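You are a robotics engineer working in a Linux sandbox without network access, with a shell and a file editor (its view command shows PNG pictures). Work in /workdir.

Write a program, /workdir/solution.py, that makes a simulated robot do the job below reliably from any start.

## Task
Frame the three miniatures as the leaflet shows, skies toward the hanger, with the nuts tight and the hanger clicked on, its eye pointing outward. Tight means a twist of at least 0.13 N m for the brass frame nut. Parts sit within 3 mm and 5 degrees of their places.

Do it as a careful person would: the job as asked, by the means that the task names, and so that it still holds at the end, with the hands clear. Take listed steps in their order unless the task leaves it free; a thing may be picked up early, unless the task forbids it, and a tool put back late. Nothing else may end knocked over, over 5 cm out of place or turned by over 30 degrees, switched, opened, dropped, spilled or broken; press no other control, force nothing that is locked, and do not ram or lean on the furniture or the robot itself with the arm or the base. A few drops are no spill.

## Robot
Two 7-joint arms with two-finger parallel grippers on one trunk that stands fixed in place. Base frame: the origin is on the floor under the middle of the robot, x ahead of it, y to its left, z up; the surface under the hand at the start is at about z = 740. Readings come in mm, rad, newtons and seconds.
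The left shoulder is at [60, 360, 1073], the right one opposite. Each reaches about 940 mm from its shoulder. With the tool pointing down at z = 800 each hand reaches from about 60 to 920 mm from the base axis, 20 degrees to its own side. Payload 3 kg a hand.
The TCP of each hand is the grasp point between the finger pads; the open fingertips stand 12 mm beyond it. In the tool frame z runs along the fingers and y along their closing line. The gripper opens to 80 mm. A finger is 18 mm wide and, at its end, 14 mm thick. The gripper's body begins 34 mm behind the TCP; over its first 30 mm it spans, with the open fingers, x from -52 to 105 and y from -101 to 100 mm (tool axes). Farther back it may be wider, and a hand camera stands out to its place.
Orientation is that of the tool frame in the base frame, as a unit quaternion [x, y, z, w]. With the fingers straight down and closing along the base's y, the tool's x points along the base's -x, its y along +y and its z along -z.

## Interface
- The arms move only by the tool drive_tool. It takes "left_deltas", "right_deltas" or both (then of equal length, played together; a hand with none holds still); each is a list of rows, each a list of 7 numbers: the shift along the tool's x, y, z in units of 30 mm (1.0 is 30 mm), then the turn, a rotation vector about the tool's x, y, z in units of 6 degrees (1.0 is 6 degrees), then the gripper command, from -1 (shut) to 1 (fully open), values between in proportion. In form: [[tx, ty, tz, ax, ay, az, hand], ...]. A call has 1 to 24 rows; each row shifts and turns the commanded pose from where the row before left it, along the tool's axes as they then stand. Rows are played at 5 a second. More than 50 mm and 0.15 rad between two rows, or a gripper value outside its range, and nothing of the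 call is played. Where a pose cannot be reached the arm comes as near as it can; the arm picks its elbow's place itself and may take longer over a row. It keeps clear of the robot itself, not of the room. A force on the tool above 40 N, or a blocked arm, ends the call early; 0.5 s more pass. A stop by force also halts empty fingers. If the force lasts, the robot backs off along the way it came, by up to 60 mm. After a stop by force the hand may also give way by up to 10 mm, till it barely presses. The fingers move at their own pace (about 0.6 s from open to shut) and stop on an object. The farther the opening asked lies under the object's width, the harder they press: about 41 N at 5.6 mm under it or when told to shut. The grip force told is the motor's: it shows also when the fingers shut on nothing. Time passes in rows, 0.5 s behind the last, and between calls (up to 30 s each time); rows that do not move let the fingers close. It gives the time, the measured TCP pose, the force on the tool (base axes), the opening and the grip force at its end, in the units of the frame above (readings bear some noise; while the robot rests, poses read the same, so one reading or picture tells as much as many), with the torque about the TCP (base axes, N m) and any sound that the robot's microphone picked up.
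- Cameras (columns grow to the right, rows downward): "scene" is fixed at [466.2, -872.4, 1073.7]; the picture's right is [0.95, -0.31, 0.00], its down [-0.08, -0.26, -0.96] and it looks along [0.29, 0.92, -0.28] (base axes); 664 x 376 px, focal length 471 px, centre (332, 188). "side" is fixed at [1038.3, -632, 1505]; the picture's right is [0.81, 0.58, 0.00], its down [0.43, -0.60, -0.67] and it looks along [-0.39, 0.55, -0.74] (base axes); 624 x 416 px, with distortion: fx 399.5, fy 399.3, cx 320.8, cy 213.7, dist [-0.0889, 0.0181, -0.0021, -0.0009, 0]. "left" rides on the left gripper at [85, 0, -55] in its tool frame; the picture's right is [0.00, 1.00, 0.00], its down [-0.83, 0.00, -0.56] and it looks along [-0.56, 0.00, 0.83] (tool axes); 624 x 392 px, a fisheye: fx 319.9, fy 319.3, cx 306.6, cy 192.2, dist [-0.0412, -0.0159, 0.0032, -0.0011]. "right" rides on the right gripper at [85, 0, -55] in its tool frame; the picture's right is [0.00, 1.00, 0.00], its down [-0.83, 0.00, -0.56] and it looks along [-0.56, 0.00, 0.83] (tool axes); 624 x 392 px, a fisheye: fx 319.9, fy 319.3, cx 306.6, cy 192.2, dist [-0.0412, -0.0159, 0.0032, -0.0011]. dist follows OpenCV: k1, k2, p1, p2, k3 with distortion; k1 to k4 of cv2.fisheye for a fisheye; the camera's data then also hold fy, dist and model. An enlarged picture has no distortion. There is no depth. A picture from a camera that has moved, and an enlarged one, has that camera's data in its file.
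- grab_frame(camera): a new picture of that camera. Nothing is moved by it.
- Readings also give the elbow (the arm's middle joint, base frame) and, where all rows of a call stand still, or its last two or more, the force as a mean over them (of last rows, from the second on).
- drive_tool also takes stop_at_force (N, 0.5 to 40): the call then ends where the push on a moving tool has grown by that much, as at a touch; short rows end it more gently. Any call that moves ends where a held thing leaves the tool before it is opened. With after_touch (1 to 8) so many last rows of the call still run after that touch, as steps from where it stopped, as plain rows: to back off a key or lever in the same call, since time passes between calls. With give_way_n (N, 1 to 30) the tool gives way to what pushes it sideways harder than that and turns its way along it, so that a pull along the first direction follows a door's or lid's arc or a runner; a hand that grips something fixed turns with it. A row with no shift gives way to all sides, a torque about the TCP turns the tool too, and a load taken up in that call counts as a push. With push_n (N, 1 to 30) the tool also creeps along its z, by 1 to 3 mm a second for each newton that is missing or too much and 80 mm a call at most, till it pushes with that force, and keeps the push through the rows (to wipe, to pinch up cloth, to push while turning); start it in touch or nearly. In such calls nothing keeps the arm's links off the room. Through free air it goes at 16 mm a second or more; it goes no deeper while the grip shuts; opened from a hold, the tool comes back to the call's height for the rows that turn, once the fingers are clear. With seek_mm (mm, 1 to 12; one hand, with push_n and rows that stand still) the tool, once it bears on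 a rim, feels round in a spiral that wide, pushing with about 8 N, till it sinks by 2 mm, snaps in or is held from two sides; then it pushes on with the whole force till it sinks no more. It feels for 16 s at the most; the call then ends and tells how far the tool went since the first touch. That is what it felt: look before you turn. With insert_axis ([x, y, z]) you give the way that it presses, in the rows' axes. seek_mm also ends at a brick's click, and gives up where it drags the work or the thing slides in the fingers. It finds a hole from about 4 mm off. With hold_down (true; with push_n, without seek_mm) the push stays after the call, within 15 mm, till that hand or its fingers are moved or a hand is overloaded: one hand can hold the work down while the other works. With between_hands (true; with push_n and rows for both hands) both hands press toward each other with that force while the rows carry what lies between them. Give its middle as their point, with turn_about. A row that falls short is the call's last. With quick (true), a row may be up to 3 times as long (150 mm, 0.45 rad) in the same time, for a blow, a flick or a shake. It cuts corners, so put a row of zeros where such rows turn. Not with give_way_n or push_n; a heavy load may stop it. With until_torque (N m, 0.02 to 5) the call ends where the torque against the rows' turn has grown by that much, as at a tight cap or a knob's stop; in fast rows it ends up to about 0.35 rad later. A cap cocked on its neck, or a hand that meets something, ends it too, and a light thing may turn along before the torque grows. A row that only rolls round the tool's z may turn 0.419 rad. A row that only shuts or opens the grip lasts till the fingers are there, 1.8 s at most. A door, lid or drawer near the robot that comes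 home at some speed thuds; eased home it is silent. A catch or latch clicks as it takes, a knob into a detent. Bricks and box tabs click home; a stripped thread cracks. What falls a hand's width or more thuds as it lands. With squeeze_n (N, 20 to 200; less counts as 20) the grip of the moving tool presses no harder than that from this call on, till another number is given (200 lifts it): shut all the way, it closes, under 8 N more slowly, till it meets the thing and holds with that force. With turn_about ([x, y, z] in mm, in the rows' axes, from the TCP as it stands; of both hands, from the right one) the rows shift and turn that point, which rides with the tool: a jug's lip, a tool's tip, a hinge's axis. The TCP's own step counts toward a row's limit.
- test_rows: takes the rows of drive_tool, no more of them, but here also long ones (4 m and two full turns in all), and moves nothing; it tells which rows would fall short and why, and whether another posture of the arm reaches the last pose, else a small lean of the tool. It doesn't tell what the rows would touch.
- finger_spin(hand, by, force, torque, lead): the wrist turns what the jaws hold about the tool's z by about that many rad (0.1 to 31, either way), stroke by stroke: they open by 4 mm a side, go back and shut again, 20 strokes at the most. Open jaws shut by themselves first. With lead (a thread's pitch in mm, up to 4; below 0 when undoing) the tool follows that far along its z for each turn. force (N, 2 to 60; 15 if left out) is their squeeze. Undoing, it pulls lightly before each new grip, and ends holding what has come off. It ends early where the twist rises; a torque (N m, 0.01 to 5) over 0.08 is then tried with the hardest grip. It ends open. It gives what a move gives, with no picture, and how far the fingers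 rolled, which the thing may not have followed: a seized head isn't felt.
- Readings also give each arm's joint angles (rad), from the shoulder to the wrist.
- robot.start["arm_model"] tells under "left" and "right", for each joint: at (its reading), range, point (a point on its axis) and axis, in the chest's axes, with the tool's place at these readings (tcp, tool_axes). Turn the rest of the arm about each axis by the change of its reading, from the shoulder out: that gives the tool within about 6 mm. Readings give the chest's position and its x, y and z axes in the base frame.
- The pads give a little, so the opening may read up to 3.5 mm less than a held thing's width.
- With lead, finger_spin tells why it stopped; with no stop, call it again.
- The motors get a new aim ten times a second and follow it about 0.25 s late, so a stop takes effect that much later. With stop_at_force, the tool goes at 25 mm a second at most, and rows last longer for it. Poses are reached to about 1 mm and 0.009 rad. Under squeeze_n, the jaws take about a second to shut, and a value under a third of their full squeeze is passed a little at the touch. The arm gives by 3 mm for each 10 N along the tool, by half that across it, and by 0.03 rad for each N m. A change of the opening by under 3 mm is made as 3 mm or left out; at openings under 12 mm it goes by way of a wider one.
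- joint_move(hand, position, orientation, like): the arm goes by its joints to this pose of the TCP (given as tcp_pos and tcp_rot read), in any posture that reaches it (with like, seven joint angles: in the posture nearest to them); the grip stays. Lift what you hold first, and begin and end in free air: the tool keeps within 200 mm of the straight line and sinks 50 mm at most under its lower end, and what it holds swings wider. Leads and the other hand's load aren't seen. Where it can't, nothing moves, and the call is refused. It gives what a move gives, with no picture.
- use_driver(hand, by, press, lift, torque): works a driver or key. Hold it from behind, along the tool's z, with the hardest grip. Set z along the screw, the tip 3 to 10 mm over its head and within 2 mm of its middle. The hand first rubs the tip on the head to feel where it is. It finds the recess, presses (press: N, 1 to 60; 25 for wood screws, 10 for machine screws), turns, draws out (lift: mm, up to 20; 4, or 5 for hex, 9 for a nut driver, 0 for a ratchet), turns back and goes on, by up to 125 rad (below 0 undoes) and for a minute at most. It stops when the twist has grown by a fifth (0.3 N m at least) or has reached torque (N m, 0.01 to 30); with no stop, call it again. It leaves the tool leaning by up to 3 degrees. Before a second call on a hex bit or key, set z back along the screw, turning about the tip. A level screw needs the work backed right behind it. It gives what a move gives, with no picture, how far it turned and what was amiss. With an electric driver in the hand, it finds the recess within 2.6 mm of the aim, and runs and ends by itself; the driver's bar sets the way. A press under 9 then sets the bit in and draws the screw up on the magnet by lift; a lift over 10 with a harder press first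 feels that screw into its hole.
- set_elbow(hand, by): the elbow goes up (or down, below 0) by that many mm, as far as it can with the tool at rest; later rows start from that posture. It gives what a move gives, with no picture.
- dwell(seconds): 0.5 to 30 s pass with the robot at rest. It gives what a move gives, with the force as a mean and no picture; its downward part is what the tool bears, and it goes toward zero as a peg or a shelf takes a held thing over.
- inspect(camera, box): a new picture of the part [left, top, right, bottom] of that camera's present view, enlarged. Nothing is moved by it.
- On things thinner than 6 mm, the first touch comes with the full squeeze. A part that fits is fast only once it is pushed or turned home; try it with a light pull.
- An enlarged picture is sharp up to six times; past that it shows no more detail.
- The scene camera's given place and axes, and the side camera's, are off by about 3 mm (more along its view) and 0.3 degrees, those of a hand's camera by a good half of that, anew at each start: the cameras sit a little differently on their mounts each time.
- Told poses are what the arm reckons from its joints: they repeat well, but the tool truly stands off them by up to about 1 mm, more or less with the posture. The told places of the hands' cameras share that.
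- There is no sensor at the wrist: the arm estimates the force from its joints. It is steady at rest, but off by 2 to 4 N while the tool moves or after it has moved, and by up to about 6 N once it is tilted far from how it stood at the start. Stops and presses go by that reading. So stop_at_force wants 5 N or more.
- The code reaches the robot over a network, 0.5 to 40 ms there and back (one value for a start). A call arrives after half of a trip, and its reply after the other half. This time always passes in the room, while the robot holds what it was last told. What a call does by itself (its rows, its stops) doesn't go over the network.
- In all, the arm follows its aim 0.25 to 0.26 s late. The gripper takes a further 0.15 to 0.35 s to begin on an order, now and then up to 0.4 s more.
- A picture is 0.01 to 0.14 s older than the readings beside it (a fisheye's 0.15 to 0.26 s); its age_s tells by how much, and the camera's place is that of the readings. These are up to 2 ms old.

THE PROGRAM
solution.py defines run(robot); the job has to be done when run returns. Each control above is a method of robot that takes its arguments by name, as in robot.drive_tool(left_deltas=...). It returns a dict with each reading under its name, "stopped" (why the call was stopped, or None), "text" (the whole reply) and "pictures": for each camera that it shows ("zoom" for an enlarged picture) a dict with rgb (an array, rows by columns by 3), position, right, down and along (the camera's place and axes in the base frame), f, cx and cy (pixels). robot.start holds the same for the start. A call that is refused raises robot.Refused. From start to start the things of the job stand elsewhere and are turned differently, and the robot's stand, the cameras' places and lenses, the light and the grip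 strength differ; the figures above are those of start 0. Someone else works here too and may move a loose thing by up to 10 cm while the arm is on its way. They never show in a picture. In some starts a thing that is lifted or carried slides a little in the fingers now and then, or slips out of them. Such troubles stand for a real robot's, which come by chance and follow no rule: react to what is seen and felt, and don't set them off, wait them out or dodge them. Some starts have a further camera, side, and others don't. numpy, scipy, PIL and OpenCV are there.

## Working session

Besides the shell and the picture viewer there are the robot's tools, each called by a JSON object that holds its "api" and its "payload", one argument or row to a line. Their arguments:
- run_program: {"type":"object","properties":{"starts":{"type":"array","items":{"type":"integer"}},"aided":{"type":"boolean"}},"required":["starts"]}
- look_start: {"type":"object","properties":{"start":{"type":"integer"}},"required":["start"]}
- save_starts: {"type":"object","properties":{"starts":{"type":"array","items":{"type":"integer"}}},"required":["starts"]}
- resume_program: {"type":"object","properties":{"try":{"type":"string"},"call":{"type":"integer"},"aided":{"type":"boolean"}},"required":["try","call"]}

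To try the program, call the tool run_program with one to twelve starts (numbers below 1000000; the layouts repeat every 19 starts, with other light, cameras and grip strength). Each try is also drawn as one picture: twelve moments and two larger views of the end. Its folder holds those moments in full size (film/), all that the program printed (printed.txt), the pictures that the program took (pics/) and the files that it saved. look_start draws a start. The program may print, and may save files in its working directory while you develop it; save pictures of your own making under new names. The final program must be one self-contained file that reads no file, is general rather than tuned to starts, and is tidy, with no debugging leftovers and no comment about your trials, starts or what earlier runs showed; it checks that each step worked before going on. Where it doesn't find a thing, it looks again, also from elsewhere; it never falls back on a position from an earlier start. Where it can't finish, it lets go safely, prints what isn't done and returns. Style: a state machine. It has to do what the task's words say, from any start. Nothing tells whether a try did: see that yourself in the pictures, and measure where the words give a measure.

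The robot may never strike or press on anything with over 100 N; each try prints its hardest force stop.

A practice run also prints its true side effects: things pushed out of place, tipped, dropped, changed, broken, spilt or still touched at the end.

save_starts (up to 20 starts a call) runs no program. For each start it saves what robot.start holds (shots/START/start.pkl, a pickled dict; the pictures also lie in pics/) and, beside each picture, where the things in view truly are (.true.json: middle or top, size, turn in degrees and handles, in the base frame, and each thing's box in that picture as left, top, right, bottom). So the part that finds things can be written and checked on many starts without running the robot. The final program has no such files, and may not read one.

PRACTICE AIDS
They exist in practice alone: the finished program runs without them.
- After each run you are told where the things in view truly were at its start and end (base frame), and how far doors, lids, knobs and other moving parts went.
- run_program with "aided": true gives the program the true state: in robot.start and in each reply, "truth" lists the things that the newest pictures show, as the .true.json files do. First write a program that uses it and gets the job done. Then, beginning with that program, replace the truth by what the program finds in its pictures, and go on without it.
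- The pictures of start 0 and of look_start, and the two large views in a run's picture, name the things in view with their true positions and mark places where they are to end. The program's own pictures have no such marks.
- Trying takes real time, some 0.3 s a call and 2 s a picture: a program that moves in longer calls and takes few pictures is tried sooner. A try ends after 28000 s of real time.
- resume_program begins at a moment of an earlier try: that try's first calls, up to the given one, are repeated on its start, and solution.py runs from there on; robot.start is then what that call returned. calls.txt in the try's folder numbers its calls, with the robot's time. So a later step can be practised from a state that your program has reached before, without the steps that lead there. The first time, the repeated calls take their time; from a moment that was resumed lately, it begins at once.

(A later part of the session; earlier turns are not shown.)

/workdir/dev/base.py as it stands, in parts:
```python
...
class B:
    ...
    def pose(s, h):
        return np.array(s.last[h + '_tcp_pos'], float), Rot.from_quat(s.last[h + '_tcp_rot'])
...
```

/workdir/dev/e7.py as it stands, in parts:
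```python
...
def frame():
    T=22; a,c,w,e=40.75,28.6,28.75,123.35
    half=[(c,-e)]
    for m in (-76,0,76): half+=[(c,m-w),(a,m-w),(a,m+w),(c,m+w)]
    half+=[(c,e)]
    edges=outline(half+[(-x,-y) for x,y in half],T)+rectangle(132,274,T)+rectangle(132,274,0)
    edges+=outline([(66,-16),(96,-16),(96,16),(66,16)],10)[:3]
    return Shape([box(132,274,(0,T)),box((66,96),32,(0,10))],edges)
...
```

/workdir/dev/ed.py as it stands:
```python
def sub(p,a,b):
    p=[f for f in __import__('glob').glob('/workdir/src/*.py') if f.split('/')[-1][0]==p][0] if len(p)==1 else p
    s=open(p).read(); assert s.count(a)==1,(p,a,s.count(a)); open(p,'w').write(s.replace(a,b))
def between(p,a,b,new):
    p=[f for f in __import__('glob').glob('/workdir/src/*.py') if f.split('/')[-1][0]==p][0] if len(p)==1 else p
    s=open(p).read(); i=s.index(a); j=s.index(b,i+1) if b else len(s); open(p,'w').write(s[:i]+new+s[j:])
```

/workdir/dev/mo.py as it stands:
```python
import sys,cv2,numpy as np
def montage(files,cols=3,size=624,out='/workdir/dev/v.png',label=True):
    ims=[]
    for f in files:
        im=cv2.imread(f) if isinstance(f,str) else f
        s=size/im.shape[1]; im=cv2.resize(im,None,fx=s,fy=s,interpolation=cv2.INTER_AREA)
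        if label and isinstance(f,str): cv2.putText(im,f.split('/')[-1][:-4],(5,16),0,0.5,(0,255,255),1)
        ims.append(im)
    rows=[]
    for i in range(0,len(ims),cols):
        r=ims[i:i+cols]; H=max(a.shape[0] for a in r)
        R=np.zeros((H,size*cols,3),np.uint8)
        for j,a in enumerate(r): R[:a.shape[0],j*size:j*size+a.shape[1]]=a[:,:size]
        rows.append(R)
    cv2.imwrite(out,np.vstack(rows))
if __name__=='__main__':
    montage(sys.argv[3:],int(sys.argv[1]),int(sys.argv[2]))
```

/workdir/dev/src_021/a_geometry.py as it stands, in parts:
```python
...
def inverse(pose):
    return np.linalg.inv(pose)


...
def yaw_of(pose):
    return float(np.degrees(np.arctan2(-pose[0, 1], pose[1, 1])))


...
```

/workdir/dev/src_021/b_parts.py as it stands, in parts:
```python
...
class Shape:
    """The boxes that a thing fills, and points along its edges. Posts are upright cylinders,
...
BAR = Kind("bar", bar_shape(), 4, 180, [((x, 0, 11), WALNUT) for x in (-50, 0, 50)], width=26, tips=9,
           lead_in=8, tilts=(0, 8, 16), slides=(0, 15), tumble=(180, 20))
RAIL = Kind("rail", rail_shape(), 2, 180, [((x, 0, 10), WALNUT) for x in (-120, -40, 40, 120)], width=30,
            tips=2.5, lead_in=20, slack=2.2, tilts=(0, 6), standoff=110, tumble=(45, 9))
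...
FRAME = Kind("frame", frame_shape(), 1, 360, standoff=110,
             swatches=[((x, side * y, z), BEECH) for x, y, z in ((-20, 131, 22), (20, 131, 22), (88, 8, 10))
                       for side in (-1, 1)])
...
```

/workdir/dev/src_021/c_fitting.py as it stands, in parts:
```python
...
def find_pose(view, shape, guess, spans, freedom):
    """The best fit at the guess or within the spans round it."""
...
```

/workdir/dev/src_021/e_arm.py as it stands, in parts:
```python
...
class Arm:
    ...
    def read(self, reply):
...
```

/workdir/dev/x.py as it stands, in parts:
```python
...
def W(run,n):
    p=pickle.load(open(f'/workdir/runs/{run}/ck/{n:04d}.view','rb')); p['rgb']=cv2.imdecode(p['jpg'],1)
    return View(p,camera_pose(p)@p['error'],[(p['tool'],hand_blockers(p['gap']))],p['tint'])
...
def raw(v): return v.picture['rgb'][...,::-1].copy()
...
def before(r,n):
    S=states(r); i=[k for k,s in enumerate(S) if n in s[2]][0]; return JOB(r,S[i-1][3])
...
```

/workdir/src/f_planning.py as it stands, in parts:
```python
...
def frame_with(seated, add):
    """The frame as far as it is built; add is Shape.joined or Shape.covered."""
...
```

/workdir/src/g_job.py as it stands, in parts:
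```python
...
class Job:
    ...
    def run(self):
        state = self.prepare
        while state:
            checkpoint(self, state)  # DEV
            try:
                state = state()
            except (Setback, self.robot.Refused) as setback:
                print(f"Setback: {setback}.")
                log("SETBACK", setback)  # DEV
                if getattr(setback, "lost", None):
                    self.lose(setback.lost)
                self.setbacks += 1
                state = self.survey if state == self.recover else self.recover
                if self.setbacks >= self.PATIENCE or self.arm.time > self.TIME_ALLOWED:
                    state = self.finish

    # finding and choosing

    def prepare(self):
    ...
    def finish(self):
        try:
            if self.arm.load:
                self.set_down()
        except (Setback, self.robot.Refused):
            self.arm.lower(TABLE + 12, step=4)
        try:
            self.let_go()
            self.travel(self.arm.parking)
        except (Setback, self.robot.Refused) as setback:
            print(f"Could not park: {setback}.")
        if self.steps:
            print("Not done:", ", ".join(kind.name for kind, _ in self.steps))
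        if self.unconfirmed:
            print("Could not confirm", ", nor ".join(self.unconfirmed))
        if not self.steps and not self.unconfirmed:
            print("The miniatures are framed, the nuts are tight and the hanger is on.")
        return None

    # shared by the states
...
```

```bash
cd /workdir; cat > /tmp/e2.py <<'EOF'
exec(open('dev/ed.py').read())
sub('g','''        while state:
''','''        while state != self.finish:
''')
sub('g','''            except (Setback, self.robot.Refused) as setback:
                print(f"Setback: {setback}.")
''','''            except Exception as setback:  # whatever it was, no hand may be left in the work
                print(f"Setback: {setback}.")
''')
sub('g','''                    state = self.finish

''','''                    state = self.finish
        self.finish()

''')
sub('g','''            print("The miniatures are framed, the nuts are tight and the hanger is on.")
        return None
''','''            print("The miniatures are framed, the nuts are tight and the hanger is on.")
''')
EOF
python3 /tmp/e2.py; cat dev/wrap.py | head -80; for f in runs/021_*/log.txt; do echo $f; grep -n -A1 "insert \(orange\|rail\)" $f | grep -v '^--' | paste - - | cut -c1-150; done
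```

```text
# ---- practice wrapper
import pickle, time, os, lzma, traceback
np.set_printoptions(precision=2, suppress=True, linewidth=200)
def kind_named(n): return [k for k in (*KINDS, RACK) if k.name == n][0]
class _P(pickle.Pickler):
    def persistent_id(s, o):
        if isinstance(o, Kind): return ('kind', o.name)
        if isinstance(o, Proxy): return ('robot', 0)
        if isinstance(o, type) and globals().get(o.__name__) is o and o.__name__ in ('Job','Arm','Scene','Planner','Thing','Load','Pick','Grip','Step','Fit'): return ('cls', o.__name__)
class _U(pickle.Unpickler):
    def persistent_load(s, p): return kind_named(p[1]) if p[0] == 'kind' else globals()[p[1]] if p[0] == 'cls' else DEV.get('robot')
DEV = {}
class Proxy:
    def __init__(s, r): s.r = r; s.start = s.last = r.start; s.Refused = r.Refused; s.n = 0
    def __getattr__(s, name):
        def call(**kw):
            s.n += 1; rep = getattr(s.r, name)(**kw)
            if rep.get('truth'): DEV['truth'] = rep['truth']
            if 'left_tcp_pos' not in rep: return rep
            s.last = rep
            ex = ' | '.join(l for l in s.last['text'].split('\n') if not l.startswith(('left_', 'right_', 'chest', 'time:', 'left joints', 'right joints')))
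            h = kw.get('hand') or kw.get('camera') or ('left' if 'left_deltas' in kw else 'right')
            if h in ('left', 'right'): print(s.n, name, h, s.last[h + '_tcp_pos'], s.last[h + '_ft_force'], s.last[h + '_torque'], s.last[h + '_finger_gap'], 'q', np.round(np.degrees(s.last[h + '_joint angles'][:3])).astype(int).tolist(), ex[:300], file=DEV['calls'], flush=True)
            return s.last
        return call
def log(*a):
    print('  ', *[round(float(x), 2) if isinstance(x, (float, np.floating)) else x for x in a], file=DEV.get('log'), flush=True)
def checkpoint(job, state):
    n = DEV['robot'].n
    print(f'{n} {state.__name__} [{20 - len(job.steps)}] t={DEV["robot"].last["time"]:.0f} real={time.time() - DEV["t0"]:.0f}', file=DEV['log'], flush=True)
    room = job.scene.room; lens = [a.lens for a in job.arms]
    for a in job.arms: a.lens = {**a.lens, 'rgb': np.zeros((*a.lens['rgb'].shape[:2], 0))}
    clutter, job.scene.clutter = job.scene.clutter, None
    if room is not None: job.scene.room = cv2.imencode('.png', np.minimum(room, 40).astype(np.uint8))[1]
    with open(f'ck/{n:04d}_{state.__name__}.pkl', 'wb') as f: _P(f).dump(job)
    job.scene.room, job.scene.clutter = room, clutter
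    if 'hook' in globals(): hook(job, state)
    if time.time() - DEV['t0'] > 6300 and state.__name__ in ('plan', 'recover', 'seek'): raise RuntimeError('time cap')
def restore(path):
    job = _U(open(path, 'rb')).load()
    if job.scene.room is not None: job.scene.room = cv2.imdecode(job.scene.room, 0).astype(np.float32)
    if job.scene.room is not None: job.scene.clutter = TopView.points[::4, ::4][job.scene.room[::4, ::4] == 0] - (0, 0, 2)
    return job
_picture = Arm.picture
def _pic(s, points=None):
    p = _picture(s, points)
    pickle.dump(dict({k: v for k, v in p.items() if k != 'rgb'}, tool=s.pose, gap=s.gap, hand=s.name, mount=s.mount, error=s.mount_error, tint=s.table_tint, truth=DEV.get('truth'),
                     jpg=cv2.imencode('.webp', p['rgb'], [cv2.IMWRITE_WEBP_QUALITY, 101])[1]), open(f'ck/{DEV["robot"].n:04d}.view', 'wb'))
    return p
Arm.picture = _pic
def run(robot):
    os.makedirs('ck', exist_ok=True)
    DEV.update(robot=Proxy(robot), log=open('log.txt', 'w'), calls=open('log_calls.txt', 'w'), t0=time.time())
    if globals().get('RESUME'):
        job = restore(RESUME); fresh = Job.__new__(Job)
        job.prepare = None; del job.prepare
        Job.prepare = getattr(Job, RESUME.split('/')[-1][5:-4])
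        if 'patch' in globals(): patch(job)
    else: job = Job(DEV['robot'])
    try:
        job.run()
        if 'after' in globals(): after(job)
    except Exception as e:
        traceback.print_exc(file=DEV['log']); print('CRASH', repr(e)[:200])
runs/021_start0/log.txt
111:   insert orange miniature [ 0.5  -0.84  7.  ] 0.16 1.92 stopped in row 1	112-132 align [2] t=426 real=1289
117:   insert orange miniature [-0.41  0.16 10.26] 0.21 0.61 stopped in row 1	118-141 align [2] t=442 real=1304
123:   insert orange miniature [-0.24 -0.77 12.07] 0.33 2.28 stopped in row 8	124-146 align [2] t=451 real=1323
129:   insert orange miniature [ 1.19  0.05 14.2 ] -0.08 2.87 stopped in row 6	130-155 align [2] t=466 real=1343
135:   insert orange miniature [-0.35  0.92 14.73] 0.29 3.39 stopped in row 6	136-163 align [2] t=480 real=1362
141:   insert orange miniature [-0.11 -0.65  1.33] 0.18 3.63 stopped in row 1	142-168 release [2] t=490 real=1379
420:   insert rail [0.47 1.09 0.56] -0.16 0.92 stopped in row 2	421-451 release [13] t=1340 real=3554
456:   insert rail [0.97 0.35 2.01] 0.01 0.29 stopped in row 2	457-486 release [14] t=1437 real=3714
runs/021_start1/log.txt
61:   insert orange miniature [0.17 0.27 3.  ] -0.03 0.44 stopped in row 1	62-72 align [2] t=175 real=462
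67:   insert orange miniature [0.04 0.56 0.75] 0.06 4.79 stopped in row 1	68-78 release [2] t=188 real=477
385:   insert rail [ 0.59  0.18 -0.06] -0.04 0.24 stopped in row 2	386-380 release [13] t=1932 real=5223
405:   insert rail [-0.24  0.06  0.28] -0.17 0.23 stopped in row 2	406-401 release [14] t=1972 real=5253
runs/021_start10/log.txt
105:   insert orange miniature [-0.01  0.19  0.5 ] -0.04 0.52 stopped in row 1	106-122 release [2] t=424 real=1426
339:   insert rail [ 0.77 -0.26  0.2 ] 0.02 0.12 stopped in row 2	340-352 release [13] t=920 real=2222
359:   insert rail [ 0.55 -0.26  1.18] 0.1 0.32 stopped in row 2	360-372 release [14] t=961 real=2281
runs/021_start13/log.txt
61:   insert orange miniature [-0.08  0.15  0.16] -0.01 0.37 stopped in row 1	62-72 release [2] t=163 real=396
379:   insert rail [ 0.22  0.08 -0.24] 0.05 0.16 stopped in row 2	380-408 release [13] t=1719 real=4785
399:   insert rail [ 0.2  -0.49  0.2 ] -0.16 0.41 stopped in row 2	400-428 release [14] t=1758 real=4815
runs/021_start15/log.txt
75:   insert orange miniature [ 0.49 -0.3  -0.25] 0.1 0.57 stopped in row 1	76-92 release [2] t=228 real=568
runs/021_start17/log.txt
61:   insert orange miniature [ 0.01 -0.26 -0.32] -0.05 4.1 stopped in row 1	62-75 release [2] t=169 real=531
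409:   insert rail [0.91 0.51 0.47] -0.09 0.54 stopped in row 2	410-429 release [13] t=1441 real=4108
429:   insert rail [ 0.77 -0.07  2.89] 0.08 0.14 stopped in row 2	430-452 align [14] t=1489 real=4147
435:   insert rail [ 0.26 -0.09  2.79] -0.06 0.32 stopped in row 2	436-457 align [14] t=1501 real=4163
441:   insert rail [0.27 1.28 2.42] -0.15 0.43 stopped in row 2	442-462 align [14] t=1513 real=4177
447:   insert rail [0.25 0.11 2.76] 0.11 0.65 stopped in row 2	448-467 align [14] t=1524 real=4189
453:   insert rail [0.6  0.45 2.74] -0.05 0.85 stopped in row 2	454-474 align [14] t=1538 real=4203
459:   insert rail [-0.45 -0.01  6.58] 0.01 0.87 stopped in row 2	460-479 set_down [14] t=1549 real=4216
495:   insert rail [ 0.66 -0.34  2.28] 0.02 0.17 stopped in row 2	496-517 align [14] t=1704 real=4510
501:   insert rail [0.33 0.03 2.65] -0.24 0.14 stopped in row 2	502-522 align [14] t=1715 real=4521
507:   insert rail [0.63 0.28 3.2 ] 0.05 0.41 stopped in row 2	508-531 align [14] t=1733 real=4536
513:   insert rail [ 0.54 -0.63  2.91] 0.11 0.6 stopped in row 2	514-537 align [14] t=1746 real=4548
519:   insert rail [ 1.06  0.21 18.67] 0.21 0.95 stopped in row 8	520-549 align [14] t=1766 real=4563
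525:   insert rail [ 0.13 -0.28  3.26] -0.13 0.81 stopped in row 2	526-556 set_down [14] t=1780 real=4575
555:   insert rail [ 0.74 -0.11  2.99] 0.12 0.13 stopped in row 2	556-588 align [14] t=1894 real=4701
561:   insert rail [ 0.52 -0.19  3.07] 0.1 0.41 stopped in row 2	562-601 align [14] t=1919 real=4719
567:   insert rail [0.56 0.79 3.11] -0.01 0.45 stopped in row 2	568-608 align [14] t=1934 real=4733
573:   insert rail [ 0.42 -0.64  2.74] -0.04 0.65 stopped in row 2	574-614 align [14] t=1947 real=4745
579:   insert rail [0.65 0.06 2.99] 0.2 0.7 stopped in row 2	580-624 align [14] t=1967 real=4762
585:   insert rail [ 0.02 -0.4   2.72] -0.15 0.97 stopped in row 2	586-631 set_down [14] t=1981 real=4774
602:   insert rail [ 0.15 -0.57  3.03] -0.04 0.28 stopped in row 2	603-652 align [14] t=2021 real=4807
608:   insert rail [ 0.61 -0.44  3.17] -0.04 0.27 stopped in row 2	609-658 align [14] t=2034 real=4818
614:   insert rail [0.6  0.56 2.91] -0.09 0.35 stopped in row 2	615-665 align [14] t=2047 real=4831
620:   insert rail [ 0.24 -0.74  2.78] 0.1 0.47 stopped in row 2	621-672 align [14] t=2062 real=4844
626:   insert rail [ 0.62 -0.49 18.44] 0.04 0.57 stopped in row 9	627-681 align [14] t=2076 real=4856
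632:   insert rail [-0.2  -0.63  2.98] -0.01 0.62 stopped in row 2	633-690 set_down [14] t=2094 real=4871
649:   insert rail [ 0.45 -0.25  3.  ] 0.08 0.27 stopped in row 2	650-713 align [14] t=2136 real=4900
655:   insert rail [ 0.43 -0.92  3.14] -0.02 0.13 stopped in row 2	656-721 align [14] t=2152 real=4913
661:   insert rail [ 0.17 -0.06  2.68] -0.05 0.14 stopped in row 2	662-726 align [14] t=2162 real=4923
667:   insert rail [ 0.6  -0.48  2.59] -0.09 0.31 stopped in row 2	668-734 align [14] t=2178 real=4936
673:   insert rail [ 0.59 -0.35  2.95] 0.2 0.52 stopped in row 2	674-742 align [14] t=2194 real=4950
679:   insert rail [ 0.63 -0.02  2.79] -0.11 0.58 stopped in row 2	680-753 set_down [14] t=2215 real=4970
696:   insert rail [ 0.23 -0.02  3.18] -0.15 0.77 stopped in row 2	697-772 align [14] t=2250 real=4995
702:   insert rail [ 0.04 -0.54  2.95] 0.08 0.75 stopped in row 2	703-783 align [14] t=2271 real=5013
708:   insert rail [ 0.23 -0.12  2.86] 0.06 0.8 stopped in row 2	709-793 align [14] t=2290 real=5029
714:   insert rail [ 0.17 -0.63  2.92] -0.1 0.69 stopped in row 2	715-806 align [14] t=2315 real=5050
720:   insert rail [ 0.36 -0.74  2.96] 0.04 0.75 stopped in row 2	721-814 align [14] t=2331 real=5064
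726:   insert rail [-0.32 -0.59  3.03] 0.04 0.82 stopped in row 2	727-820 set_down [14] t=2343 real=5075
743:   insert rail [ 0.64 -0.44  2.96] 0.06 0.69 stopped in row 2	744-842 align [14] t=2385 real=5103
749:   insert rail [ 0.24 -0.61  3.04] -0.1 0.55 stopped in row 2	750-849 align [14] t=2399 real=5115
755:   insert rail [0.54 0.1  2.94] 0.08 0.68 stopped in row 2	756-857 align [14] t=2415 real=5129
761:   insert rail [ 0.22 -0.89  2.84] 0.13 0.57 stopped in row 2	762-863 align [14] t=2428 real=5141
767:   insert rail [ 0.68 -0.43  2.82] 0.15 0.53 stopped in row 2	768-868 align [14] t=2438 real=5152
773:   insert rail [ 0.01 -0.82  3.  ] -0.08 0.44 stopped in row 2	774-878 set_down [14] t=2458 real=5168
790:   insert rail [ 0.41 -0.57  2.8 ] -0.04 0.47 stopped in row 2	791-899 align [14] t=2496 real=5195
796:   insert rail [ 0.76 -0.35  2.76] 0.13 0.32 stopped in row 2	797-909 align [14] t=2516 real=5211
802:   insert rail [0.07 0.61 2.85] -0.14 0.39 stopped in row 2	803-916 align [14] t=2530 real=5223
808:   insert rail [ 0.63 -1.54  1.15] -0.09 0.53 stopped in row 2	809-925 release [14] t=2549 real=5239
runs/021_start18/log.txt
61:   insert orange miniature [ 0.72 -0.68 -0.3 ] -0.13 0.18 stopped in row 5	62-73 release [2] t=165 real=507
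323:   insert rail [ 0.21  0.53 -0.06] 0.01 0.22 stopped in row 4	324-348 release [13] t=871 real=2185
344:   insert rail [0.17 0.16 0.92] -0.11 0.23 stopped in row 2	345-371 release [14] t=922 real=2246
runs/021_start2/log.txt
90:   insert orange miniature [ 0.38 -0.12  0.58] 0.17 0.64 stopped in row 1	91-119 release [2] t=262 real=487
runs/021_start4/log.txt
61:   insert orange miniature [-0.05  0.02  0.48] -0.09 0.73 stopped in row 1	62-70 release [2] t=159 real=389
418:   insert rail [ 0.78  0.94 -0.27] 0.06 0.25 stopped in row 2	419-428 release [13] t=1625 real=4503
438:   insert rail [-0.1  -0.49  0.31] 0.15 0.1 stopped in row 2	439-453 release [14] t=1676 real=4543
runs/021_start5/log.txt
82:   insert orange miniature [-0.16  0.01 -0.02] -0.03 0.38 stopped in row 1	83-89 release [2] t=304 real=1059
397:   insert rail [ 0.19  0.29 -0.12] 0.05 0.31 stopped in row 4	398-415 release [13] t=1334 real=3793
417:   insert rail [ 0.22 -0.43  0.78] 0.18 0.58 stopped in row 2	418-435 release [14] t=1379 real=3836
runs/021_start7/log.txt
61:   insert orange miniature [-0.39  0.13  0.26] -0.13 12.51 stopped in row 1	62-83 release [2] t=182 real=401
305:   insert rail [ 0.27 -0.52 -0.22] 0.13 0.27 stopped in row 2	306-346 release [13] t=722 real=1211
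334:   insert rail [ 0.54 -0.05  0.88] -0.07 0.35 stopped in row 2	335-379 release [14] t=782 real=1287
runs/021_start9/log.txt
61:   insert orange miniature [-0.33 -0.42  5.23] -0.06 4.48 stopped in row 1	62-   INJECT orange miniature
82:   insert orange miniature [-0.32 -0.27  0.25] 0.16 4.39 stopped in row 1	83-100 release [2] t=275 real=880
378:   insert rail [ 0.67 -0.19  0.3 ] 0.04 0.48 stopped in row 2	379-398 release [13] t=1173 real=3231
398:   insert rail [ 0.28 -0.21  0.9 ] 0.06 0.38 stopped in row 2	399-414 release [14] t=1206 real=3277
```

```bash
cd /workdir; f=runs/021_start17/log.txt; grep -n "check \(bar\|pane\|rail\)\|insert bar" $f | cut -c1-150; sed -n 420,450p $f | cut -c1-150; sed -n 796,822p $f | cut -c1-150; grep -E "^(44[6-9]|45[0-7]|92[0-6]) " runs/021_start17/log_calls.txt | cut -c1-220; cat runs/021_start17/printed.txt | tail -40; ls runs/021_start17/ck | grep -E "^0(4[3-6]|92)"
```

```text
215:   check pane 0.75 [ 0.77 -0.13 -2.97] [ 0.15  0.36 -0.03] 0.48
236:   check pane 0.79 [-0.22 -0.39 -2.37] [ 0.41 -0.28  0.13] 0.16
279:   check pane 0.88 [-0.    0.59 -2.48] [ 0.   -0.17 -0.08] 0.31
295:   insert bar [0.62 0.36 2.14] 0.01 1.03 stopped in row 1
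299:   check bar 0.8 [ 1.62  0.82 -0.77] [ 2.61 -0.96  0.4 ] 0.49
315:   insert bar [ 0.3  -0.03  4.03] 0.08 0.3 stopped in row 1
321:   insert bar [-0.22  0.22  1.63] -0.11 1.35 stopped in row 1
325:   check bar 0.89 [0.82 0.05 0.26] [-2.11 -0.96  0.49] 0.52
341:   insert bar [ 0.37  0.58 -0.39] -0.0 7.8 stopped in row 1
345:   check bar 0.88 [ 1.26  0.71 -1.58] [-0.1  -0.28  0.07] 0.64
370:   insert bar [ 0.54  0.36 -0.09] -0.1 0.29 stopped in row 1
374:   check bar 0.9 [ 2.22  0.44 -2.63] [ 0.7  -0.94  0.09] 0.6
413:   check rail 0.84 [ 0.2   0.25 -0.2 ] [-0.17  0.11  0.04] 0.42
812:   check rail 0.9 [-0.92  0.05  0.92] [0.1  0.44 0.01] 0.38
   settle 0 [0.24 0.32 0.39] -0.12
   grasp 42 [-0.26  0.12 -0.11] 
441 take_up [14] t=1466 real=4127
442 carry [14] t=1468 real=4128
442 align [14] t=1468 real=4128
   held 0.94 [ 0.49 -0.02  0.53] [-0.03  0.11 -0.02]
   frame 0.96 [-1.21 -1.94] 741.72 [-0.15  0.08] 0.02
444 insert [14] t=1471 real=4133
   settle 5 [-0.03  0.03 -0.31] 0.24
   insert rail [ 0.77 -0.07  2.89] 0.08 0.14 stopped in row 2
452 align [14] t=1489 real=4147
   held 0.93 [-0.1  -0.03 -0.16] [-0.04  0.23 -0.13]
   frame 0.89 [0.21 0.09] 741.69 [-0.11  0.12] 0.04
454 insert [14] t=1490 real=4155
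   settle 0 [-0.04 -0.19  0.09] -0.06
   insert rail [ 0.26 -0.09  2.79] -0.06 0.32 stopped in row 2
457 align [14] t=1501 real=4163
   held 0.93 [ 0.    0.09 -0.07] [-0.02  0.16 -0.02]
   frame 0.95 [-0.21 -0.05] 741.99 [-0.15  0.12] 0.02
459 insert [14] t=1503 real=4169
   settle 0 [0.07 0.08 0.01] -0.07
   insert rail [0.27 1.28 2.42] -0.15 0.43 stopped in row 2
462 align [14] t=1513 real=4177
   held 0.93 [-0.15 -0.13  0.05] [-0.02  0.2   0.02]
   frame 0.95 [0.15 0.19] 741.69 [-0.13  0.1 ] 0.03
464 insert [14] t=1514 real=4182
   settle 0 [0.05 0.01 0.36] -0.14
   insert rail [0.25 0.11 2.76] 0.11 0.65 stopped in row 2
467 align [14] t=1524 real=4189
   held 0.91 [ 0.31  0.07 -0.19] [-0.01  0.22 -0.16]
   frame 0.94 [0.06 0.02] 741.74 [-0.15  0.13] 0.03
   insert rail [ 0.76 -0.35  2.76] 0.13 0.32 stopped in row 2
909 align [14] t=2516 real=5211
   held 0.94 [-0.11 -0.24  0.05] [ 0.05  0.05 -0.13]
   frame 0.87 [-0.36  0.14] 741.86 [-0.19  0.12] -0.09
911 insert [14] t=2518 real=5214
   settle 2 [-0.23  0.21  0.36] -0.14
   insert rail [0.07 0.61 2.85] -0.14 0.39 stopped in row 2
916 align [14] t=2530 real=5223
   held 0.93 [0.22 0.23 0.13] [ 0.03 -0.03  0.13]
   frame 0.9 [-1.19  0.36] 743.72 [0.68 0.03] 0.39
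918 insert [14] t=2532 real=5226
   settle 5 [-0.07  0.06  0.06] -0.09
   insert rail [ 0.63 -1.54  1.15] -0.09 0.53 stopped in row 2
925 release [14] t=2549 real=5239
927 check [14] t=2552 real=5241
   frame 0.73 [ 0.39 -0.54] 743.05 [-0.16 -0.69] -0.01
   check rail 0.9 [-0.92  0.05  0.92] [0.1  0.44 0.01] 0.38
929 tick_off [14] t=2554 real=5245
929 plan [15] t=2554 real=5245
   pick right nut [ 614.51 -126.16  756.34] 90.0 0.0 525.35 0.8 None
929 look [15] t=2554 real=5246
   examine nut 0.71 [0.77 1.97 1.12] [ 615.28 -124.18  742.06] 1.09
933 grasp [15] t=2566 real=5266
   settle 1 [-0.33 -0.3  -0.62] 0.08
   grasp 24.5 [-0.43 -0.1  -0.12] 
938 take_up [15] t=2584 real=5272
939 carry [15] t=2586 real=5274
446 drive_tool left [723.3, 24.3, 801.8] [0.0, 1.2, 0.8] [-0.05, 0.04, 0.01] 29.4 q [22, 55, 7] stops so far: 1, the hardest at 40 N
447 drive_tool left [723.7, 24.6, 802.3] [-0.9, 2.0, 0.1] [-0.19, -0.08, 0.0] 29.4 q [22, 55, 7] stops so far: 1, the hardest at 40 N
448 drive_tool left [723.6, 24.4, 801.5] [0.0, 1.7, 0.6] [-0.21, -0.05, 0.0] 29.4 q [22, 55, 7] stops so far: 1, the hardest at 40 N
449 drive_tool left [723.8, 25.4, 801.7] [0.1, 0.6, 1.1] [-0.02, -0.03, 0.02] 29.4 q [22, 55, 7] stops so far: 1, the hardest at 40 N
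450 drive_tool left [723.5, 24.9, 801.4] [-0.1, 0.9, 1.0] [-0.08, -0.03, 0.04] 29.4 q [22, 55, 7] stops so far: 1, the hardest at 40 N
451 drive_tool left [724.3, 24.8, 780.6] [-0.4, 1.2, 1.8] [-0.08, -0.14, 0.04] 29.4 q [22, 57, 7] stops so far: 1, the hardest at 40 N | stopped in row 22 (left hand): the force on the tool changed by as much as was aske
452 drive_tool left [723.2, 24.9, 810.0] [0.6, 1.3, -0.4] [-0.17, 0.08, -0.08] 29.4 q [22, 54, 7] stops so far: 1, the hardest at 40 N
453 drive_tool left [672.3, 25.1, 823.1] [-0.8, 0.7, 0.6] [-0.02, -0.11, -0.06] 29.4 q [22, 45, 8] stops so far: 1, the hardest at 40 N
455 drive_tool left [723.7, 24.8, 801.9] [-0.4, 1.4, 0.4] [-0.11, -0.13, -0.06] 29.4 q [22, 55, 7] stops so far: 1, the hardest at 40 N
456 drive_tool left [724.0, 24.9, 780.6] [-0.6, 1.7, 1.6] [-0.18, -0.04, -0.11] 29.4 q [21, 57, 7] stops so far: 1, the hardest at 40 N | stopped in row 22 (left hand): the force on the tool changed by as much as was ask
457 drive_tool left [723.6, 24.8, 810.2] [-0.5, 0.7, -1.0] [-0.03, -0.01, -0.06] 29.4 q [22, 54, 7] stops so far: 1, the hardest at 40 N
920 drive_tool left [721.9, 25.9, 803.6] [1.0, 2.0, 0.8] [-0.14, 0.07, 0.03] 29.4 q [15, 56, 16] stops so far: 1, the hardest at 40 N
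921 drive_tool left [722.3, 25.4, 803.6] [0.2, 2.4, 0.9] [-0.1, 0.0, 0.11] 29.4 q [15, 56, 16] stops so far: 1, the hardest at 40 N
922 drive_tool left [722.2, 24.4, 804.1] [0.5, 1.7, 1.8] [-0.02, 0.03, 0.04] 29.4 q [15, 56, 16] stops so far: 1, the hardest at 40 N
923 drive_tool left [722.2, 25.7, 803.5] [0.9, 1.7, 1.0] [-0.07, 0.24, 0.06] 29.4 q [15, 56, 16] stops so far: 1, the hardest at 40 N
924 drive_tool left [722.1, 25.2, 803.9] [1.1, 2.4, 0.8] [-0.11, 0.17, 0.02] 29.4 q [15, 56, 16] stops so far: 1, the hardest at 40 N
925 drive_tool left [722.8, 24.3, 781.0] [0.6, 1.6, 2.5] [-0.17, 0.05, 0.0] 29.4 q [16, 59, 16] stops so far: 1, the hardest at 40 N | stopped in row 24 (left hand): the force on the tool changed by as much as was asked;
926 drive_tool left [721.8, 25.0, 780.9] [0.5, 1.4, 2.1] [-0.09, 0.07, 0.02] 35.3 q [15, 58, 16] stops so far: 1, the hardest at 40 N
Setback: the spacer slipped out of the fingers.
Setback: the pane slipped out of the fingers.
Setback: the pane slipped out of the fingers.
Setback: the pane slipped out of the fingers.
Setback: the rail slipped out of the fingers.
Setback: the rail slipped out of the fingers.
Setback: the rail slipped out of the fingers.
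Setback: the nut slipped out of the fingers.
CRASH RuntimeError('time cap')
0431_check.pkl
0433.view
0433_look.pkl
0433_plan.pkl
0433_tick_off.pkl
0436.view
0436_grasp.pkl
0441_take_up.pkl
0442_align.pkl
0442_carry.pkl
0444.view
0444_insert.pkl
0452_align.pkl
0454.view
0454_insert.pkl
0457_align.pkl
0459.view
0459_insert.pkl
0462_align.pkl
0464.view
0464_insert.pkl
0467_align.pkl
0469.view
0469_insert.pkl
0925_release.pkl
0927_check.pkl
0929.view
0929_look.pkl
0929_plan.pkl
0929_tick_off.pkl
```

```bash
cd /workdir; cat dev/x.py; grep -h "insert rail" runs/01[5-9]_*/log.txt runs/020_*/log.txt | cut -c1-70 | awk '{print}' | head -100; sed -n 96,146p runs/021_start0/log.txt | cut -c1-140
```

```text
import sys,pickle,glob,time,functools,os; sys.path.insert(0,'/workdir/dev')
for f in sorted(glob.glob('/workdir/src/*.py')): exec(compile(open(f).read(),f,'exec'))
from mo import montage
def log(*a): print(*[round(float(x),2) if isinstance(x,float) else x for x in a])
np.set_printoptions(precision=2,suppress=True,linewidth=170)
_w=open('/workdir/dev/w.py').read(); exec(_w[_w.index('def L(f)'):_w.index('def bundle')])
@functools.cache
def corr(run,hand):
    p=L(f'{run}/fin80_{hand}' if run.startswith('006') else f'{run}/fin{hand}')
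    v=View(p,p['mount']); sh=finger_shape(p['gap'])
    P=search_pose(v,sh,np.eye(4),[6,6,6,0,0,0]); P=search_pose(v,sh,P,[1,1,1,0,0,0]); f=fit_pose(v,sh,P,[2,2,2,.2,.2,.2],4)
    assert f.support>.7,(run,hand,f.support)
    return inverse(p['mount'])@inverse(f.pose)@p['mount']
def V(n):
    p=L(n); return View(p,camera_pose(p)@corr(n.split('/')[0],p['hand']),[(p['tool'],hand_blockers(p['gap']))])
def bundle(make,par,free,obs,iters=4,prior=1.0,reach=3.0):
    p0=dict(par)
    for it in range(iters):
        sh=make(par); A=np.eye(len(free))/prior**2; b=-A@np.array([par[k]-p0[k] for k in free]); sup=[]; D=[]
        for k in free:
            d=make({**par,k:par[k]+1e-3}).points
            D.append(d if d.shape==sh.points.shape else 2*sh.points-make({**par,k:par[k]-1e-3}).points)
        for o in obs:
            v,pose,fr=o[:3]; f=fit_pose(v,sh,pose,fr,reach); sup.append(f.support); o[3:]=[f]
            ch=visible_edges(v,sh,f.pose); px,n,m=edge_geometry(v,sh,f.pose,ch); off,s=edge_offsets(v,px,n,reach)
            Jp=np.einsum('pk,pkj->pj',n,m); Jg=np.stack([((v.project(moved(f.pose,d[ch]))-px)*n).sum(1)*1e3 for d in D],1)
            w=s*np.clip(1-(off/(reach*1.2 if it<iters-2 else reach*.7))**2,0,1)**2
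            H=Jp.T@(Jp*w[:,None])+np.diag(1/np.maximum(fr,1e-3)**2); C=Jp.T@(Jg*w[:,None])
            A+=Jg.T@(Jg*w[:,None])-C.T@np.linalg.solve(H,C); b+=Jg.T@(w*off)
        for k,x in zip(free,np.linalg.solve(A,b)): par[k]+=float(x)
    print({k:round(par[k],2) for k in free},'support',np.mean(sup).round(2),np.min(sup).round(2))
    return make(par)
def near_truth(v,name):
    c=[t for t in v.picture['truth'] if t['name'].endswith(name)]; tcp=v.picture['tool'][:3,3]
    t=min(c,key=lambda t:np.hypot(*(t['centre']-tcp)[:2]))
    P=lying(*t['centre'][:2],t['foot_top_z'][0],t['yaw']+90*(name!='rail'))
    return P@shift(-15) if name=='back' else P
R7=[f'007_start{s}' for s in (15,34,53,72)]; R8=[f'008_start{s}' for s in (15,34,53)]; R6=[f'006_start{s}' for s in S10]
def search_pose(v,sh,P,spans): return search_poses(v,sh,P,np.array(spans,float),1)[0]
def survey_views(r):
    out=[]
    for h in ('left','right'):
        vs=[V(f'{r}/sv_{h}{i}') for i in range(4)]; note_table_tints(vs)
        out+=vs
    return out
def true_things(T):
    out=[]
    for t in T:
        k=[k for k in KINDS if k.name.split()[0] in t['name'].split()[0:1] and 'mini' in k.name or t['name'].endswith(k.name) or (t['name']=='frame back' and k is FRAME)][0]
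        out.append(Thing(k,lying(*t['centre'][:2],t['foot_top_z'][0],t['yaw']+90*(k is not RAIL))@shift(-15*(k is FRAME)),None))
    return out
def top_image(top,things=()):
    im=np.zeros((*top.source.shape,3),np.uint8)
    for i,v in enumerate(top.views): m=top.source==i; im[m]=sample(v.picture['rgb'],v.project(top.points))[m]
    for t in things:
        q=moved(t.pose,t.kind.shape.points); q=t.eye+(q-t.eye)*((754-t.eye[2])/(q[:,2:]-t.eye[2]))
        for a,b in np.round((q[::3,:2]-top.points[0,0,:2])/1.5).astype(int):
            if 0<=a<im.shape[0] and 0<=b<im.shape[1]: im[a,b]=(255,0,255)
    return im[::-1,::-1,::-1].copy()
_w=open('/workdir/dev/wrap.py').read(); exec(_w[_w.index('def kind_named'):_w.index('def log(')]+_w[_w.index('def restore'):_w.index('_picture =')])
def W(run,n):
    p=pickle.load(open(f'/workdir/runs/{run}/ck/{n:04d}.view','rb')); p['rgb']=cv2.imdecode(p['jpg'],1)
    return View(p,camera_pose(p)@p['error'],[(p['tool'],hand_blockers(p['gap']))],p['tint'])
def views(run): return sorted(int(f[-9:-5]) for f in glob.glob(f'/workdir/runs/{run}/ck/*.view'))
def states(run):
    S=[l.split()[:2] for l in open(f'/workdir/runs/{run}/log.txt') if l[0].isdigit()]; vs=views(run)
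    return [(int(n),s,[v for v in vs if int(n)<v<=int(m)],f'{int(m):04d}_{t}') for (n,s),(m,t) in zip(S,S[1:])]
def JOB(run,n,s=None): return restore(f'/workdir/runs/{run}/ck/{n:04d}_{s}.pkl' if s else f'/workdir/runs/{run}/ck/{n}.pkl')
def raw(v): return v.picture['rgb'][...,::-1].copy()
def drops(runs):
    out=[]
    for r in runs:
        for l in open(f'/workdir/runs/{r}/log.txt'):
            if 'DROP' in l: n,ns,P=eval(l.split('DROP')[1]); out.append((r,kind_named(n),ns,np.array(P)))
    return out
R17=[os.path.basename(d) for d in sorted(glob.glob('/workdir/runs/017_*'))]
def marks(v,shape,f):
    im=raw(v)
    for p in v.project(moved(f.pose,shape.points[visible_edges(v,shape,f.pose)])): cv2.circle(im,(int(p[0]+.5),int(p[1]+.5)),1,(0,0,255),-1)
    for p in f.marks: cv2.circle(im,(int(p[0]+.5),int(p[1]+.5)),1,(0,255,0),-1)
    return im
def before(r,n):
    S=states(r); i=[k for k,s in enumerate(S) if n in s[2]][0]; return JOB(r,S[i-1][3])
@functools.cache
def rack_of(r):
    f=f'/tmp/rack_{r}.npy'
    if not os.path.exists(f):
        st=[s for s in states(r) if s[1]=='survey'][0]; vs=[W(r,n) for n in st[2]]; note_table_tints(vs[:4]); note_table_tints(vs[4:])
        np.save(f,TopView(vs).rack_under([t for t in JOB(r,st[3]).scene.loose if t.kind in FLATS]).pose)
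    return Thing(RACK,np.load(f))
def PJ(r,n):
    j=JOB(r,n,'plan')
    if not getattr(j.scene,'rack',None): j.scene.rack=rack_of(r)
    if not hasattr(j.scene,'doubted'): j.scene.doubted=[]
    return j
R19=[os.path.basename(d) for d in sorted(glob.glob('/workdir/runs/019_*'))]
   insert rail [ 1.09 -0.09 -0.08] 0.19 0.28 stopped in row 2
   insert rail [ 0.71  0.16 -0.01] -0.02 0.23 stopped in row 2
   insert rail [ 0.48  0.6  12.29] -0.07 1.59 stopped in row 1
   insert rail [ 0.59 -0.11 15.05] -0.25 1.22 stopped in row 1
   insert rail [ 0.2   0.61 15.72] 0.07 1.25 stopped in row 1
   insert rail [ 0.85 -0.7  16.04] -0.02 1.55 stopped in row 1
   insert rail [ 1.01 -0.24 16.03] -0.04 1.63 stopped in row 1
   insert rail [ 0.06 -0.54 16.05] 0.18 1.49 stopped in row 1
   insert rail [ 0.68 -0.05 11.22] 0.03 0.56 stopped in row 1
   insert rail [ 0.62  0.33 13.88] -0.06 3.41 stopped in row 1
   insert rail [-0.36  0.88 14.2 ] -0.02 5.24 stopped in row 1
   insert rail [ 0.87 -0.71 15.4 ] -0.17 6.24 stopped in row 1
   insert rail [ 0.64  0.16 15.97] 0.02 6.64 stopped in row 1
   insert rail [-0.73  0.1  16.  ] -0.1 6.69 stopped in row 1
   insert rail [ 0.34 -0.52  0.27] -0.12 0.29 stopped in row 2
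   insert rail [ 0.96 -0.24  0.93] 0.03 0.49 stopped in row 2
   insert rail [ 0.46 -0.6   0.17] 0.15 0.23 stopped in row 2
   insert rail [ 0.1  -0.37  1.25] -0.03 0.28 stopped in row 2
   insert rail [-0.11  0.32 -0.34] -0.03 0.68 stopped in row 2
   insert rail [ 0.33 -0.25  0.39] 0.1 0.4 stopped in row 2
   insert rail [0.08 0.24 0.05] -0.21 0.17 stopped in row 2
   insert rail [0.19 0.05 1.23] 0.15 0.11 stopped in row 2
   insert rail [0.17 0.06 0.27] 0.08 0.16 stopped in row 2
   insert rail [ 0.38 -0.4   0.73] 0.15 0.08 stopped in row 2
   insert rail [-0.24  0.46 -0.02] -0.15 0.17 stopped in row 2
   insert rail [ 0.24 -0.4   1.16] -0.11 0.14 stopped in row 2
   insert rail [ 0.39 -0.49  0.2 ] -0.01 0.45 stopped in row 2
   insert rail [ 0.69 -0.58  0.42] -0.07 0.17 stopped in row 2
   insert rail [ 0.49  0.9  -0.6 ] 0.06 0.34 stopped in row 2
   insert rail [ 0.4  -0.05  0.99] -0.02 0.09 stopped in row 2
   insert rail [-0.02 -0.27  0.69] 0.03 0.38 stopped in row 2
   insert rail [-0.08 -0.02 -0.38] -0.15 0.24 stopped in row 2
   insert rail [ 0.28  0.71 -0.14] 0.04 0.3 stopped in row 2
   insert rail [-0.06  0.2   1.42] -0.07 0.12 stopped in row 2
   insert rail [0.53 0.19 0.29] 0.02 0.15 stopped in row 2
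   insert rail [-0.08  0.18  0.64] -0.04 0.21 stopped in row 2
   insert rail [ 0.26 -0.12  0.07] 0.06 0.26 stopped in row 2
   insert rail [0.67 0.38 0.34] 0.06 0.52 stopped in row 2
   insert rail [ 0.48  0.36 -0.08] -0.19 0.06 stopped in row 2
   insert rail [ 0.69 -0.36  0.38] 0.02 0.37 stopped in row 2
   insert rail [ 0.3  -0.18 -0.16] 0.04 0.41 stopped in row 2
   insert rail [ 0.24 -0.1   0.96] 0.01 0.17 stopped in row 2
   insert rail [ 0.21 -0.05 -0.3 ] 0.01 0.42 stopped in row 2
   insert rail [-0.03 -0.18  1.37] -0.07 0.47 stopped in row 2
   insert rail [ 0.24 -0.3   0.51] -0.12 0.58 stopped in row 2
   insert rail [ 0.62 -0.24  0.54] -0.03 0.3 stopped in row 2
   insert rail [ 0.33 -0.25 -0.03] 0.07 0.29 stopped in row 2
   insert rail [0.49 0.03 0.35] 0.05 0.24 stopped in row 2
   insert rail [ 0.26 -0.12  1.44] -0.1 0.89 stopped in row 2
   insert rail [ 0.66  0.25 -1.38] -0.03 0.98 stopped in row 2
   insert rail [ 0.39 -0.29 -0.03] 0.16 0.31 stopped in row 2
   insert rail [ 0.23 -0.37  0.51] -0.01 0.25 stopped in row 2
   insert rail [ 0.54  0.46 -0.53] 0.08 0.35 stopped in row 2
   insert rail [-0.1   0.41  1.05] 0.0 0.17 stopped in row 2
   insert rail [0.46 0.49 0.09] -0.14 0.48 stopped in row 2
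   insert rail [ 0.43 -0.2   0.39] -0.23 0.28 stopped in row 2
   insert rail [ 0.54 -0.23  0.16] 0.01 0.24 stopped in row 2
   insert rail [ 0.38  1.06 -0.95] -0.01 1.06 stopped in row 2
   frame 0.95 [ 1.88 -0.48] 742.08 [-0.04 -1.46] -0.4
118 plan [2] t=396 real=1252
   pick left orange miniature [711.61 397.99 770.49] 0.03 0.0 572.55 0.8 None
118 look [2] t=396 real=1254
   examine orange miniature 0.94 [ 2.56 -0.1  -4.82] [714.16 397.89 752.77] 0.27
120 grasp [2] t=400 real=1264
   settle 0 [-0.27 -0.09 -0.22] 0.08
   grasp 68.0 [-0.27 -0.49 -0.32] 
124 take_up [2] t=408 real=1268
125 carry [2] t=410 real=1269
125 align [2] t=410 real=1269
   held 0.76 [-0.57 -0.33  0.62] [0.18 0.68 0.2 ]
   frame 0.97 [0.88 0.38] 741.94 [-0.15 -1.54] -0.5
127 insert [2] t=415 real=1282
   settle 2 [ 0.2  -0.14  0.1 ] -0.07
   insert orange miniature [ 0.5  -0.84  7.  ] 0.16 1.92 stopped in row 1
132 align [2] t=426 real=1289
   held 0.65 [-0.05 -0.71  3.22] [ 0.1  -2.12  0.31]
   frame 0.98 [ 0.1 -0.4] 741.93 [-0.14 -1.48] -0.48
134 insert [2] t=428 real=1296
   settle 4 [-0.01 -0.04  0.66] 0.21
   insert orange miniature [-0.41  0.16 10.26] 0.21 0.61 stopped in row 1
141 align [2] t=442 real=1304
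   held 0.8 [-1.74 -0.13 -0.46] [ 0.23 -1.88  0.32]
   frame 0.9 [0.29 1.7 ] 742.0 [-0.14 -1.51] -0.63
143 insert [2] t=443 real=1319
   settle 0 [-0.04  0.01 -0.06] 0.23
   insert orange miniature [-0.24 -0.77 12.07] 0.33 2.28 stopped in row 8
146 align [2] t=451 real=1323
   held 0.7 [-0.8   0.09  1.18] [ 0.09 -0.5   0.33]
   frame 0.96 [-0.2   0.41] 741.95 [-0.07 -1.39] -0.69
148 insert [2] t=452 real=1335
   settle 4 [-0.01  0.28 -0.47] 0.04
   insert orange miniature [ 1.19  0.05 14.2 ] -0.08 2.87 stopped in row 6
155 align [2] t=466 real=1343
   held 0.72 [ 1.08 -0.05 -1.12] [ 0.05 -0.53 -0.13]
   frame 0.99 [-0.26  2.47] 741.93 [-0.08 -1.4 ] -1.07
157 insert [2] t=468 real=1355
   settle 3 [-0.18  0.22  0.64] 0.18
   insert orange miniature [-0.35  0.92 14.73] 0.29 3.39 stopped in row 6
163 align [2] t=480 real=1362
   held 0.88 [ 2.5  0.9 -2.6] [-0.08 -0.21 -0.91]
   frame 0.98 [ 0.39 -0.27] 742.05 [-0.11 -1.35] -1.08
165 insert [2] t=481 real=1374
   settle 1 [0.01 0.15 0.12] 0.07
   insert orange miniature [-0.11 -0.65  1.33] 0.18 3.63 stopped in row 1
168 release [2] t=490 real=1379
170 check [2] t=494 real=1381
   frame 0.93 [-0.67  0.82] 741.93 [-0.04 -1.34] -1.02
   check orange miniature 0.94 [-0.18 -0.58 -0.08] [ 0.01 -0.23 -0.02] 0.32
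172 tick_off [2] t=495 real=1390
```

```bash
cd /workdir; cat > /tmp/t.py <<'EOF'
exec(open('dev/x.py').read())
r='021_start17'
ims=[raw(W(r,n)) for n in (433,444,918,929)]
montage(ims,2,1600)
for n in (433,444,454,459,464,911,918,929):
    v=W(r,n); j=before(r,n); sc=j.scene
    shape=frame_with(sc.seated,Shape.covered).shape
    ff=find_pose(v,shape,sc.frame.pose,(6,6,3,0,0,2),(3,3,2,.4,.4,1))
    out=[]
    for k,seat in sc.seated:
        if k is BAR:
            v2=W(r,n); v2.blockers+= [(ff.pose@s,kk.shape.solids) for kk,s in sc.seated if kk is RAIL]+[(ff.pose,FRAME.shape.solids)]
            f=find_pose(v2,k.shape,ff.pose@seat,(2,2,0,0,0,1.5),(1,1,.3,.3,.3,1))
            m=inverse(ff.pose@seat)@f.pose
            out.append((round(f.support,2),np.round(m[:3,3],1).tolist(),round(yaw_of(m),1)))
    print(n,round(ff.support,2),out)
EOF
OMP_NUM_THREADS=1 python3 -W ignore /tmp/t.py
```

```text
433 0.64 [(0.0, [0.0, 0.0, -0.0], -0.0), (0.54, [1.4, 0.1, 0.0], 0.8), (0.75, [-0.2, -0.2, -0.1], 0.3), (0.61, [-0.2, -1.1, -0.2], 0.4)]
444 0.96 [(0.06, [-0.0, -0.6, 0.1], 0.2), (0.55, [1.9, -2.3, 0.1], -1.0), (0.61, [0.2, 0.3, 0.0], 0.1), (0.0, [0.0, 0.0, 0.0], 0.0)]
454 0.9 [(0.03, [-0.0, -0.6, 0.1], 0.2), (0.52, [1.9, -2.1, 0.1], -1.2), (0.68, [-0.1, 0.1, 0.0], 0.1), (0.0, [0.0, 0.0, 0.0], 0.0)]
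459 0.95 [(0.05, [-0.0, -0.2, 0.0], 0.1), (0.52, [1.6, -1.6, 0.2], -1.4), (0.65, [-0.0, 0.2, -0.1], 0.2), (0.0, [0.0, 0.0, 0.0], 0.0)]
464 0.95 [(0.06, [-2.0, -2.4, 0.1], -0.4), (0.51, [1.5, -1.7, 0.2], -1.4), (0.62, [-0.1, 0.0, -0.0], -0.0), (0.0, [0.0, -0.0, 0.0], 0.0)]
911 0.87 [(0.05, [-0.0, 0.0, 0.0], 0.1), (0.49, [1.1, -2.0, 0.0], -1.8), (0.61, [-0.7, -0.3, -0.1], -0.1), (0.0, [0.0, -0.0, 0.0], -0.0)]
918 0.97 [(0.06, [-0.0, -2.6, 0.1], -0.2), (0.52, [1.2, -1.9, 0.0], -1.8), (0.61, [-0.7, -0.2, -0.2], -0.2), (0.0, [-0.0, 0.0, 0.0], -0.0)]
929 0.58 [(0.74, [-0.6, -1.9, 0.2], -1.2), (0.81, [-0.4, -0.7, -0.1], -1.1), (0.69, [0.0, 0.1, -0.3], -0.6), (0.0, [0.0, 0.0, 0.0], 0.0)]
```

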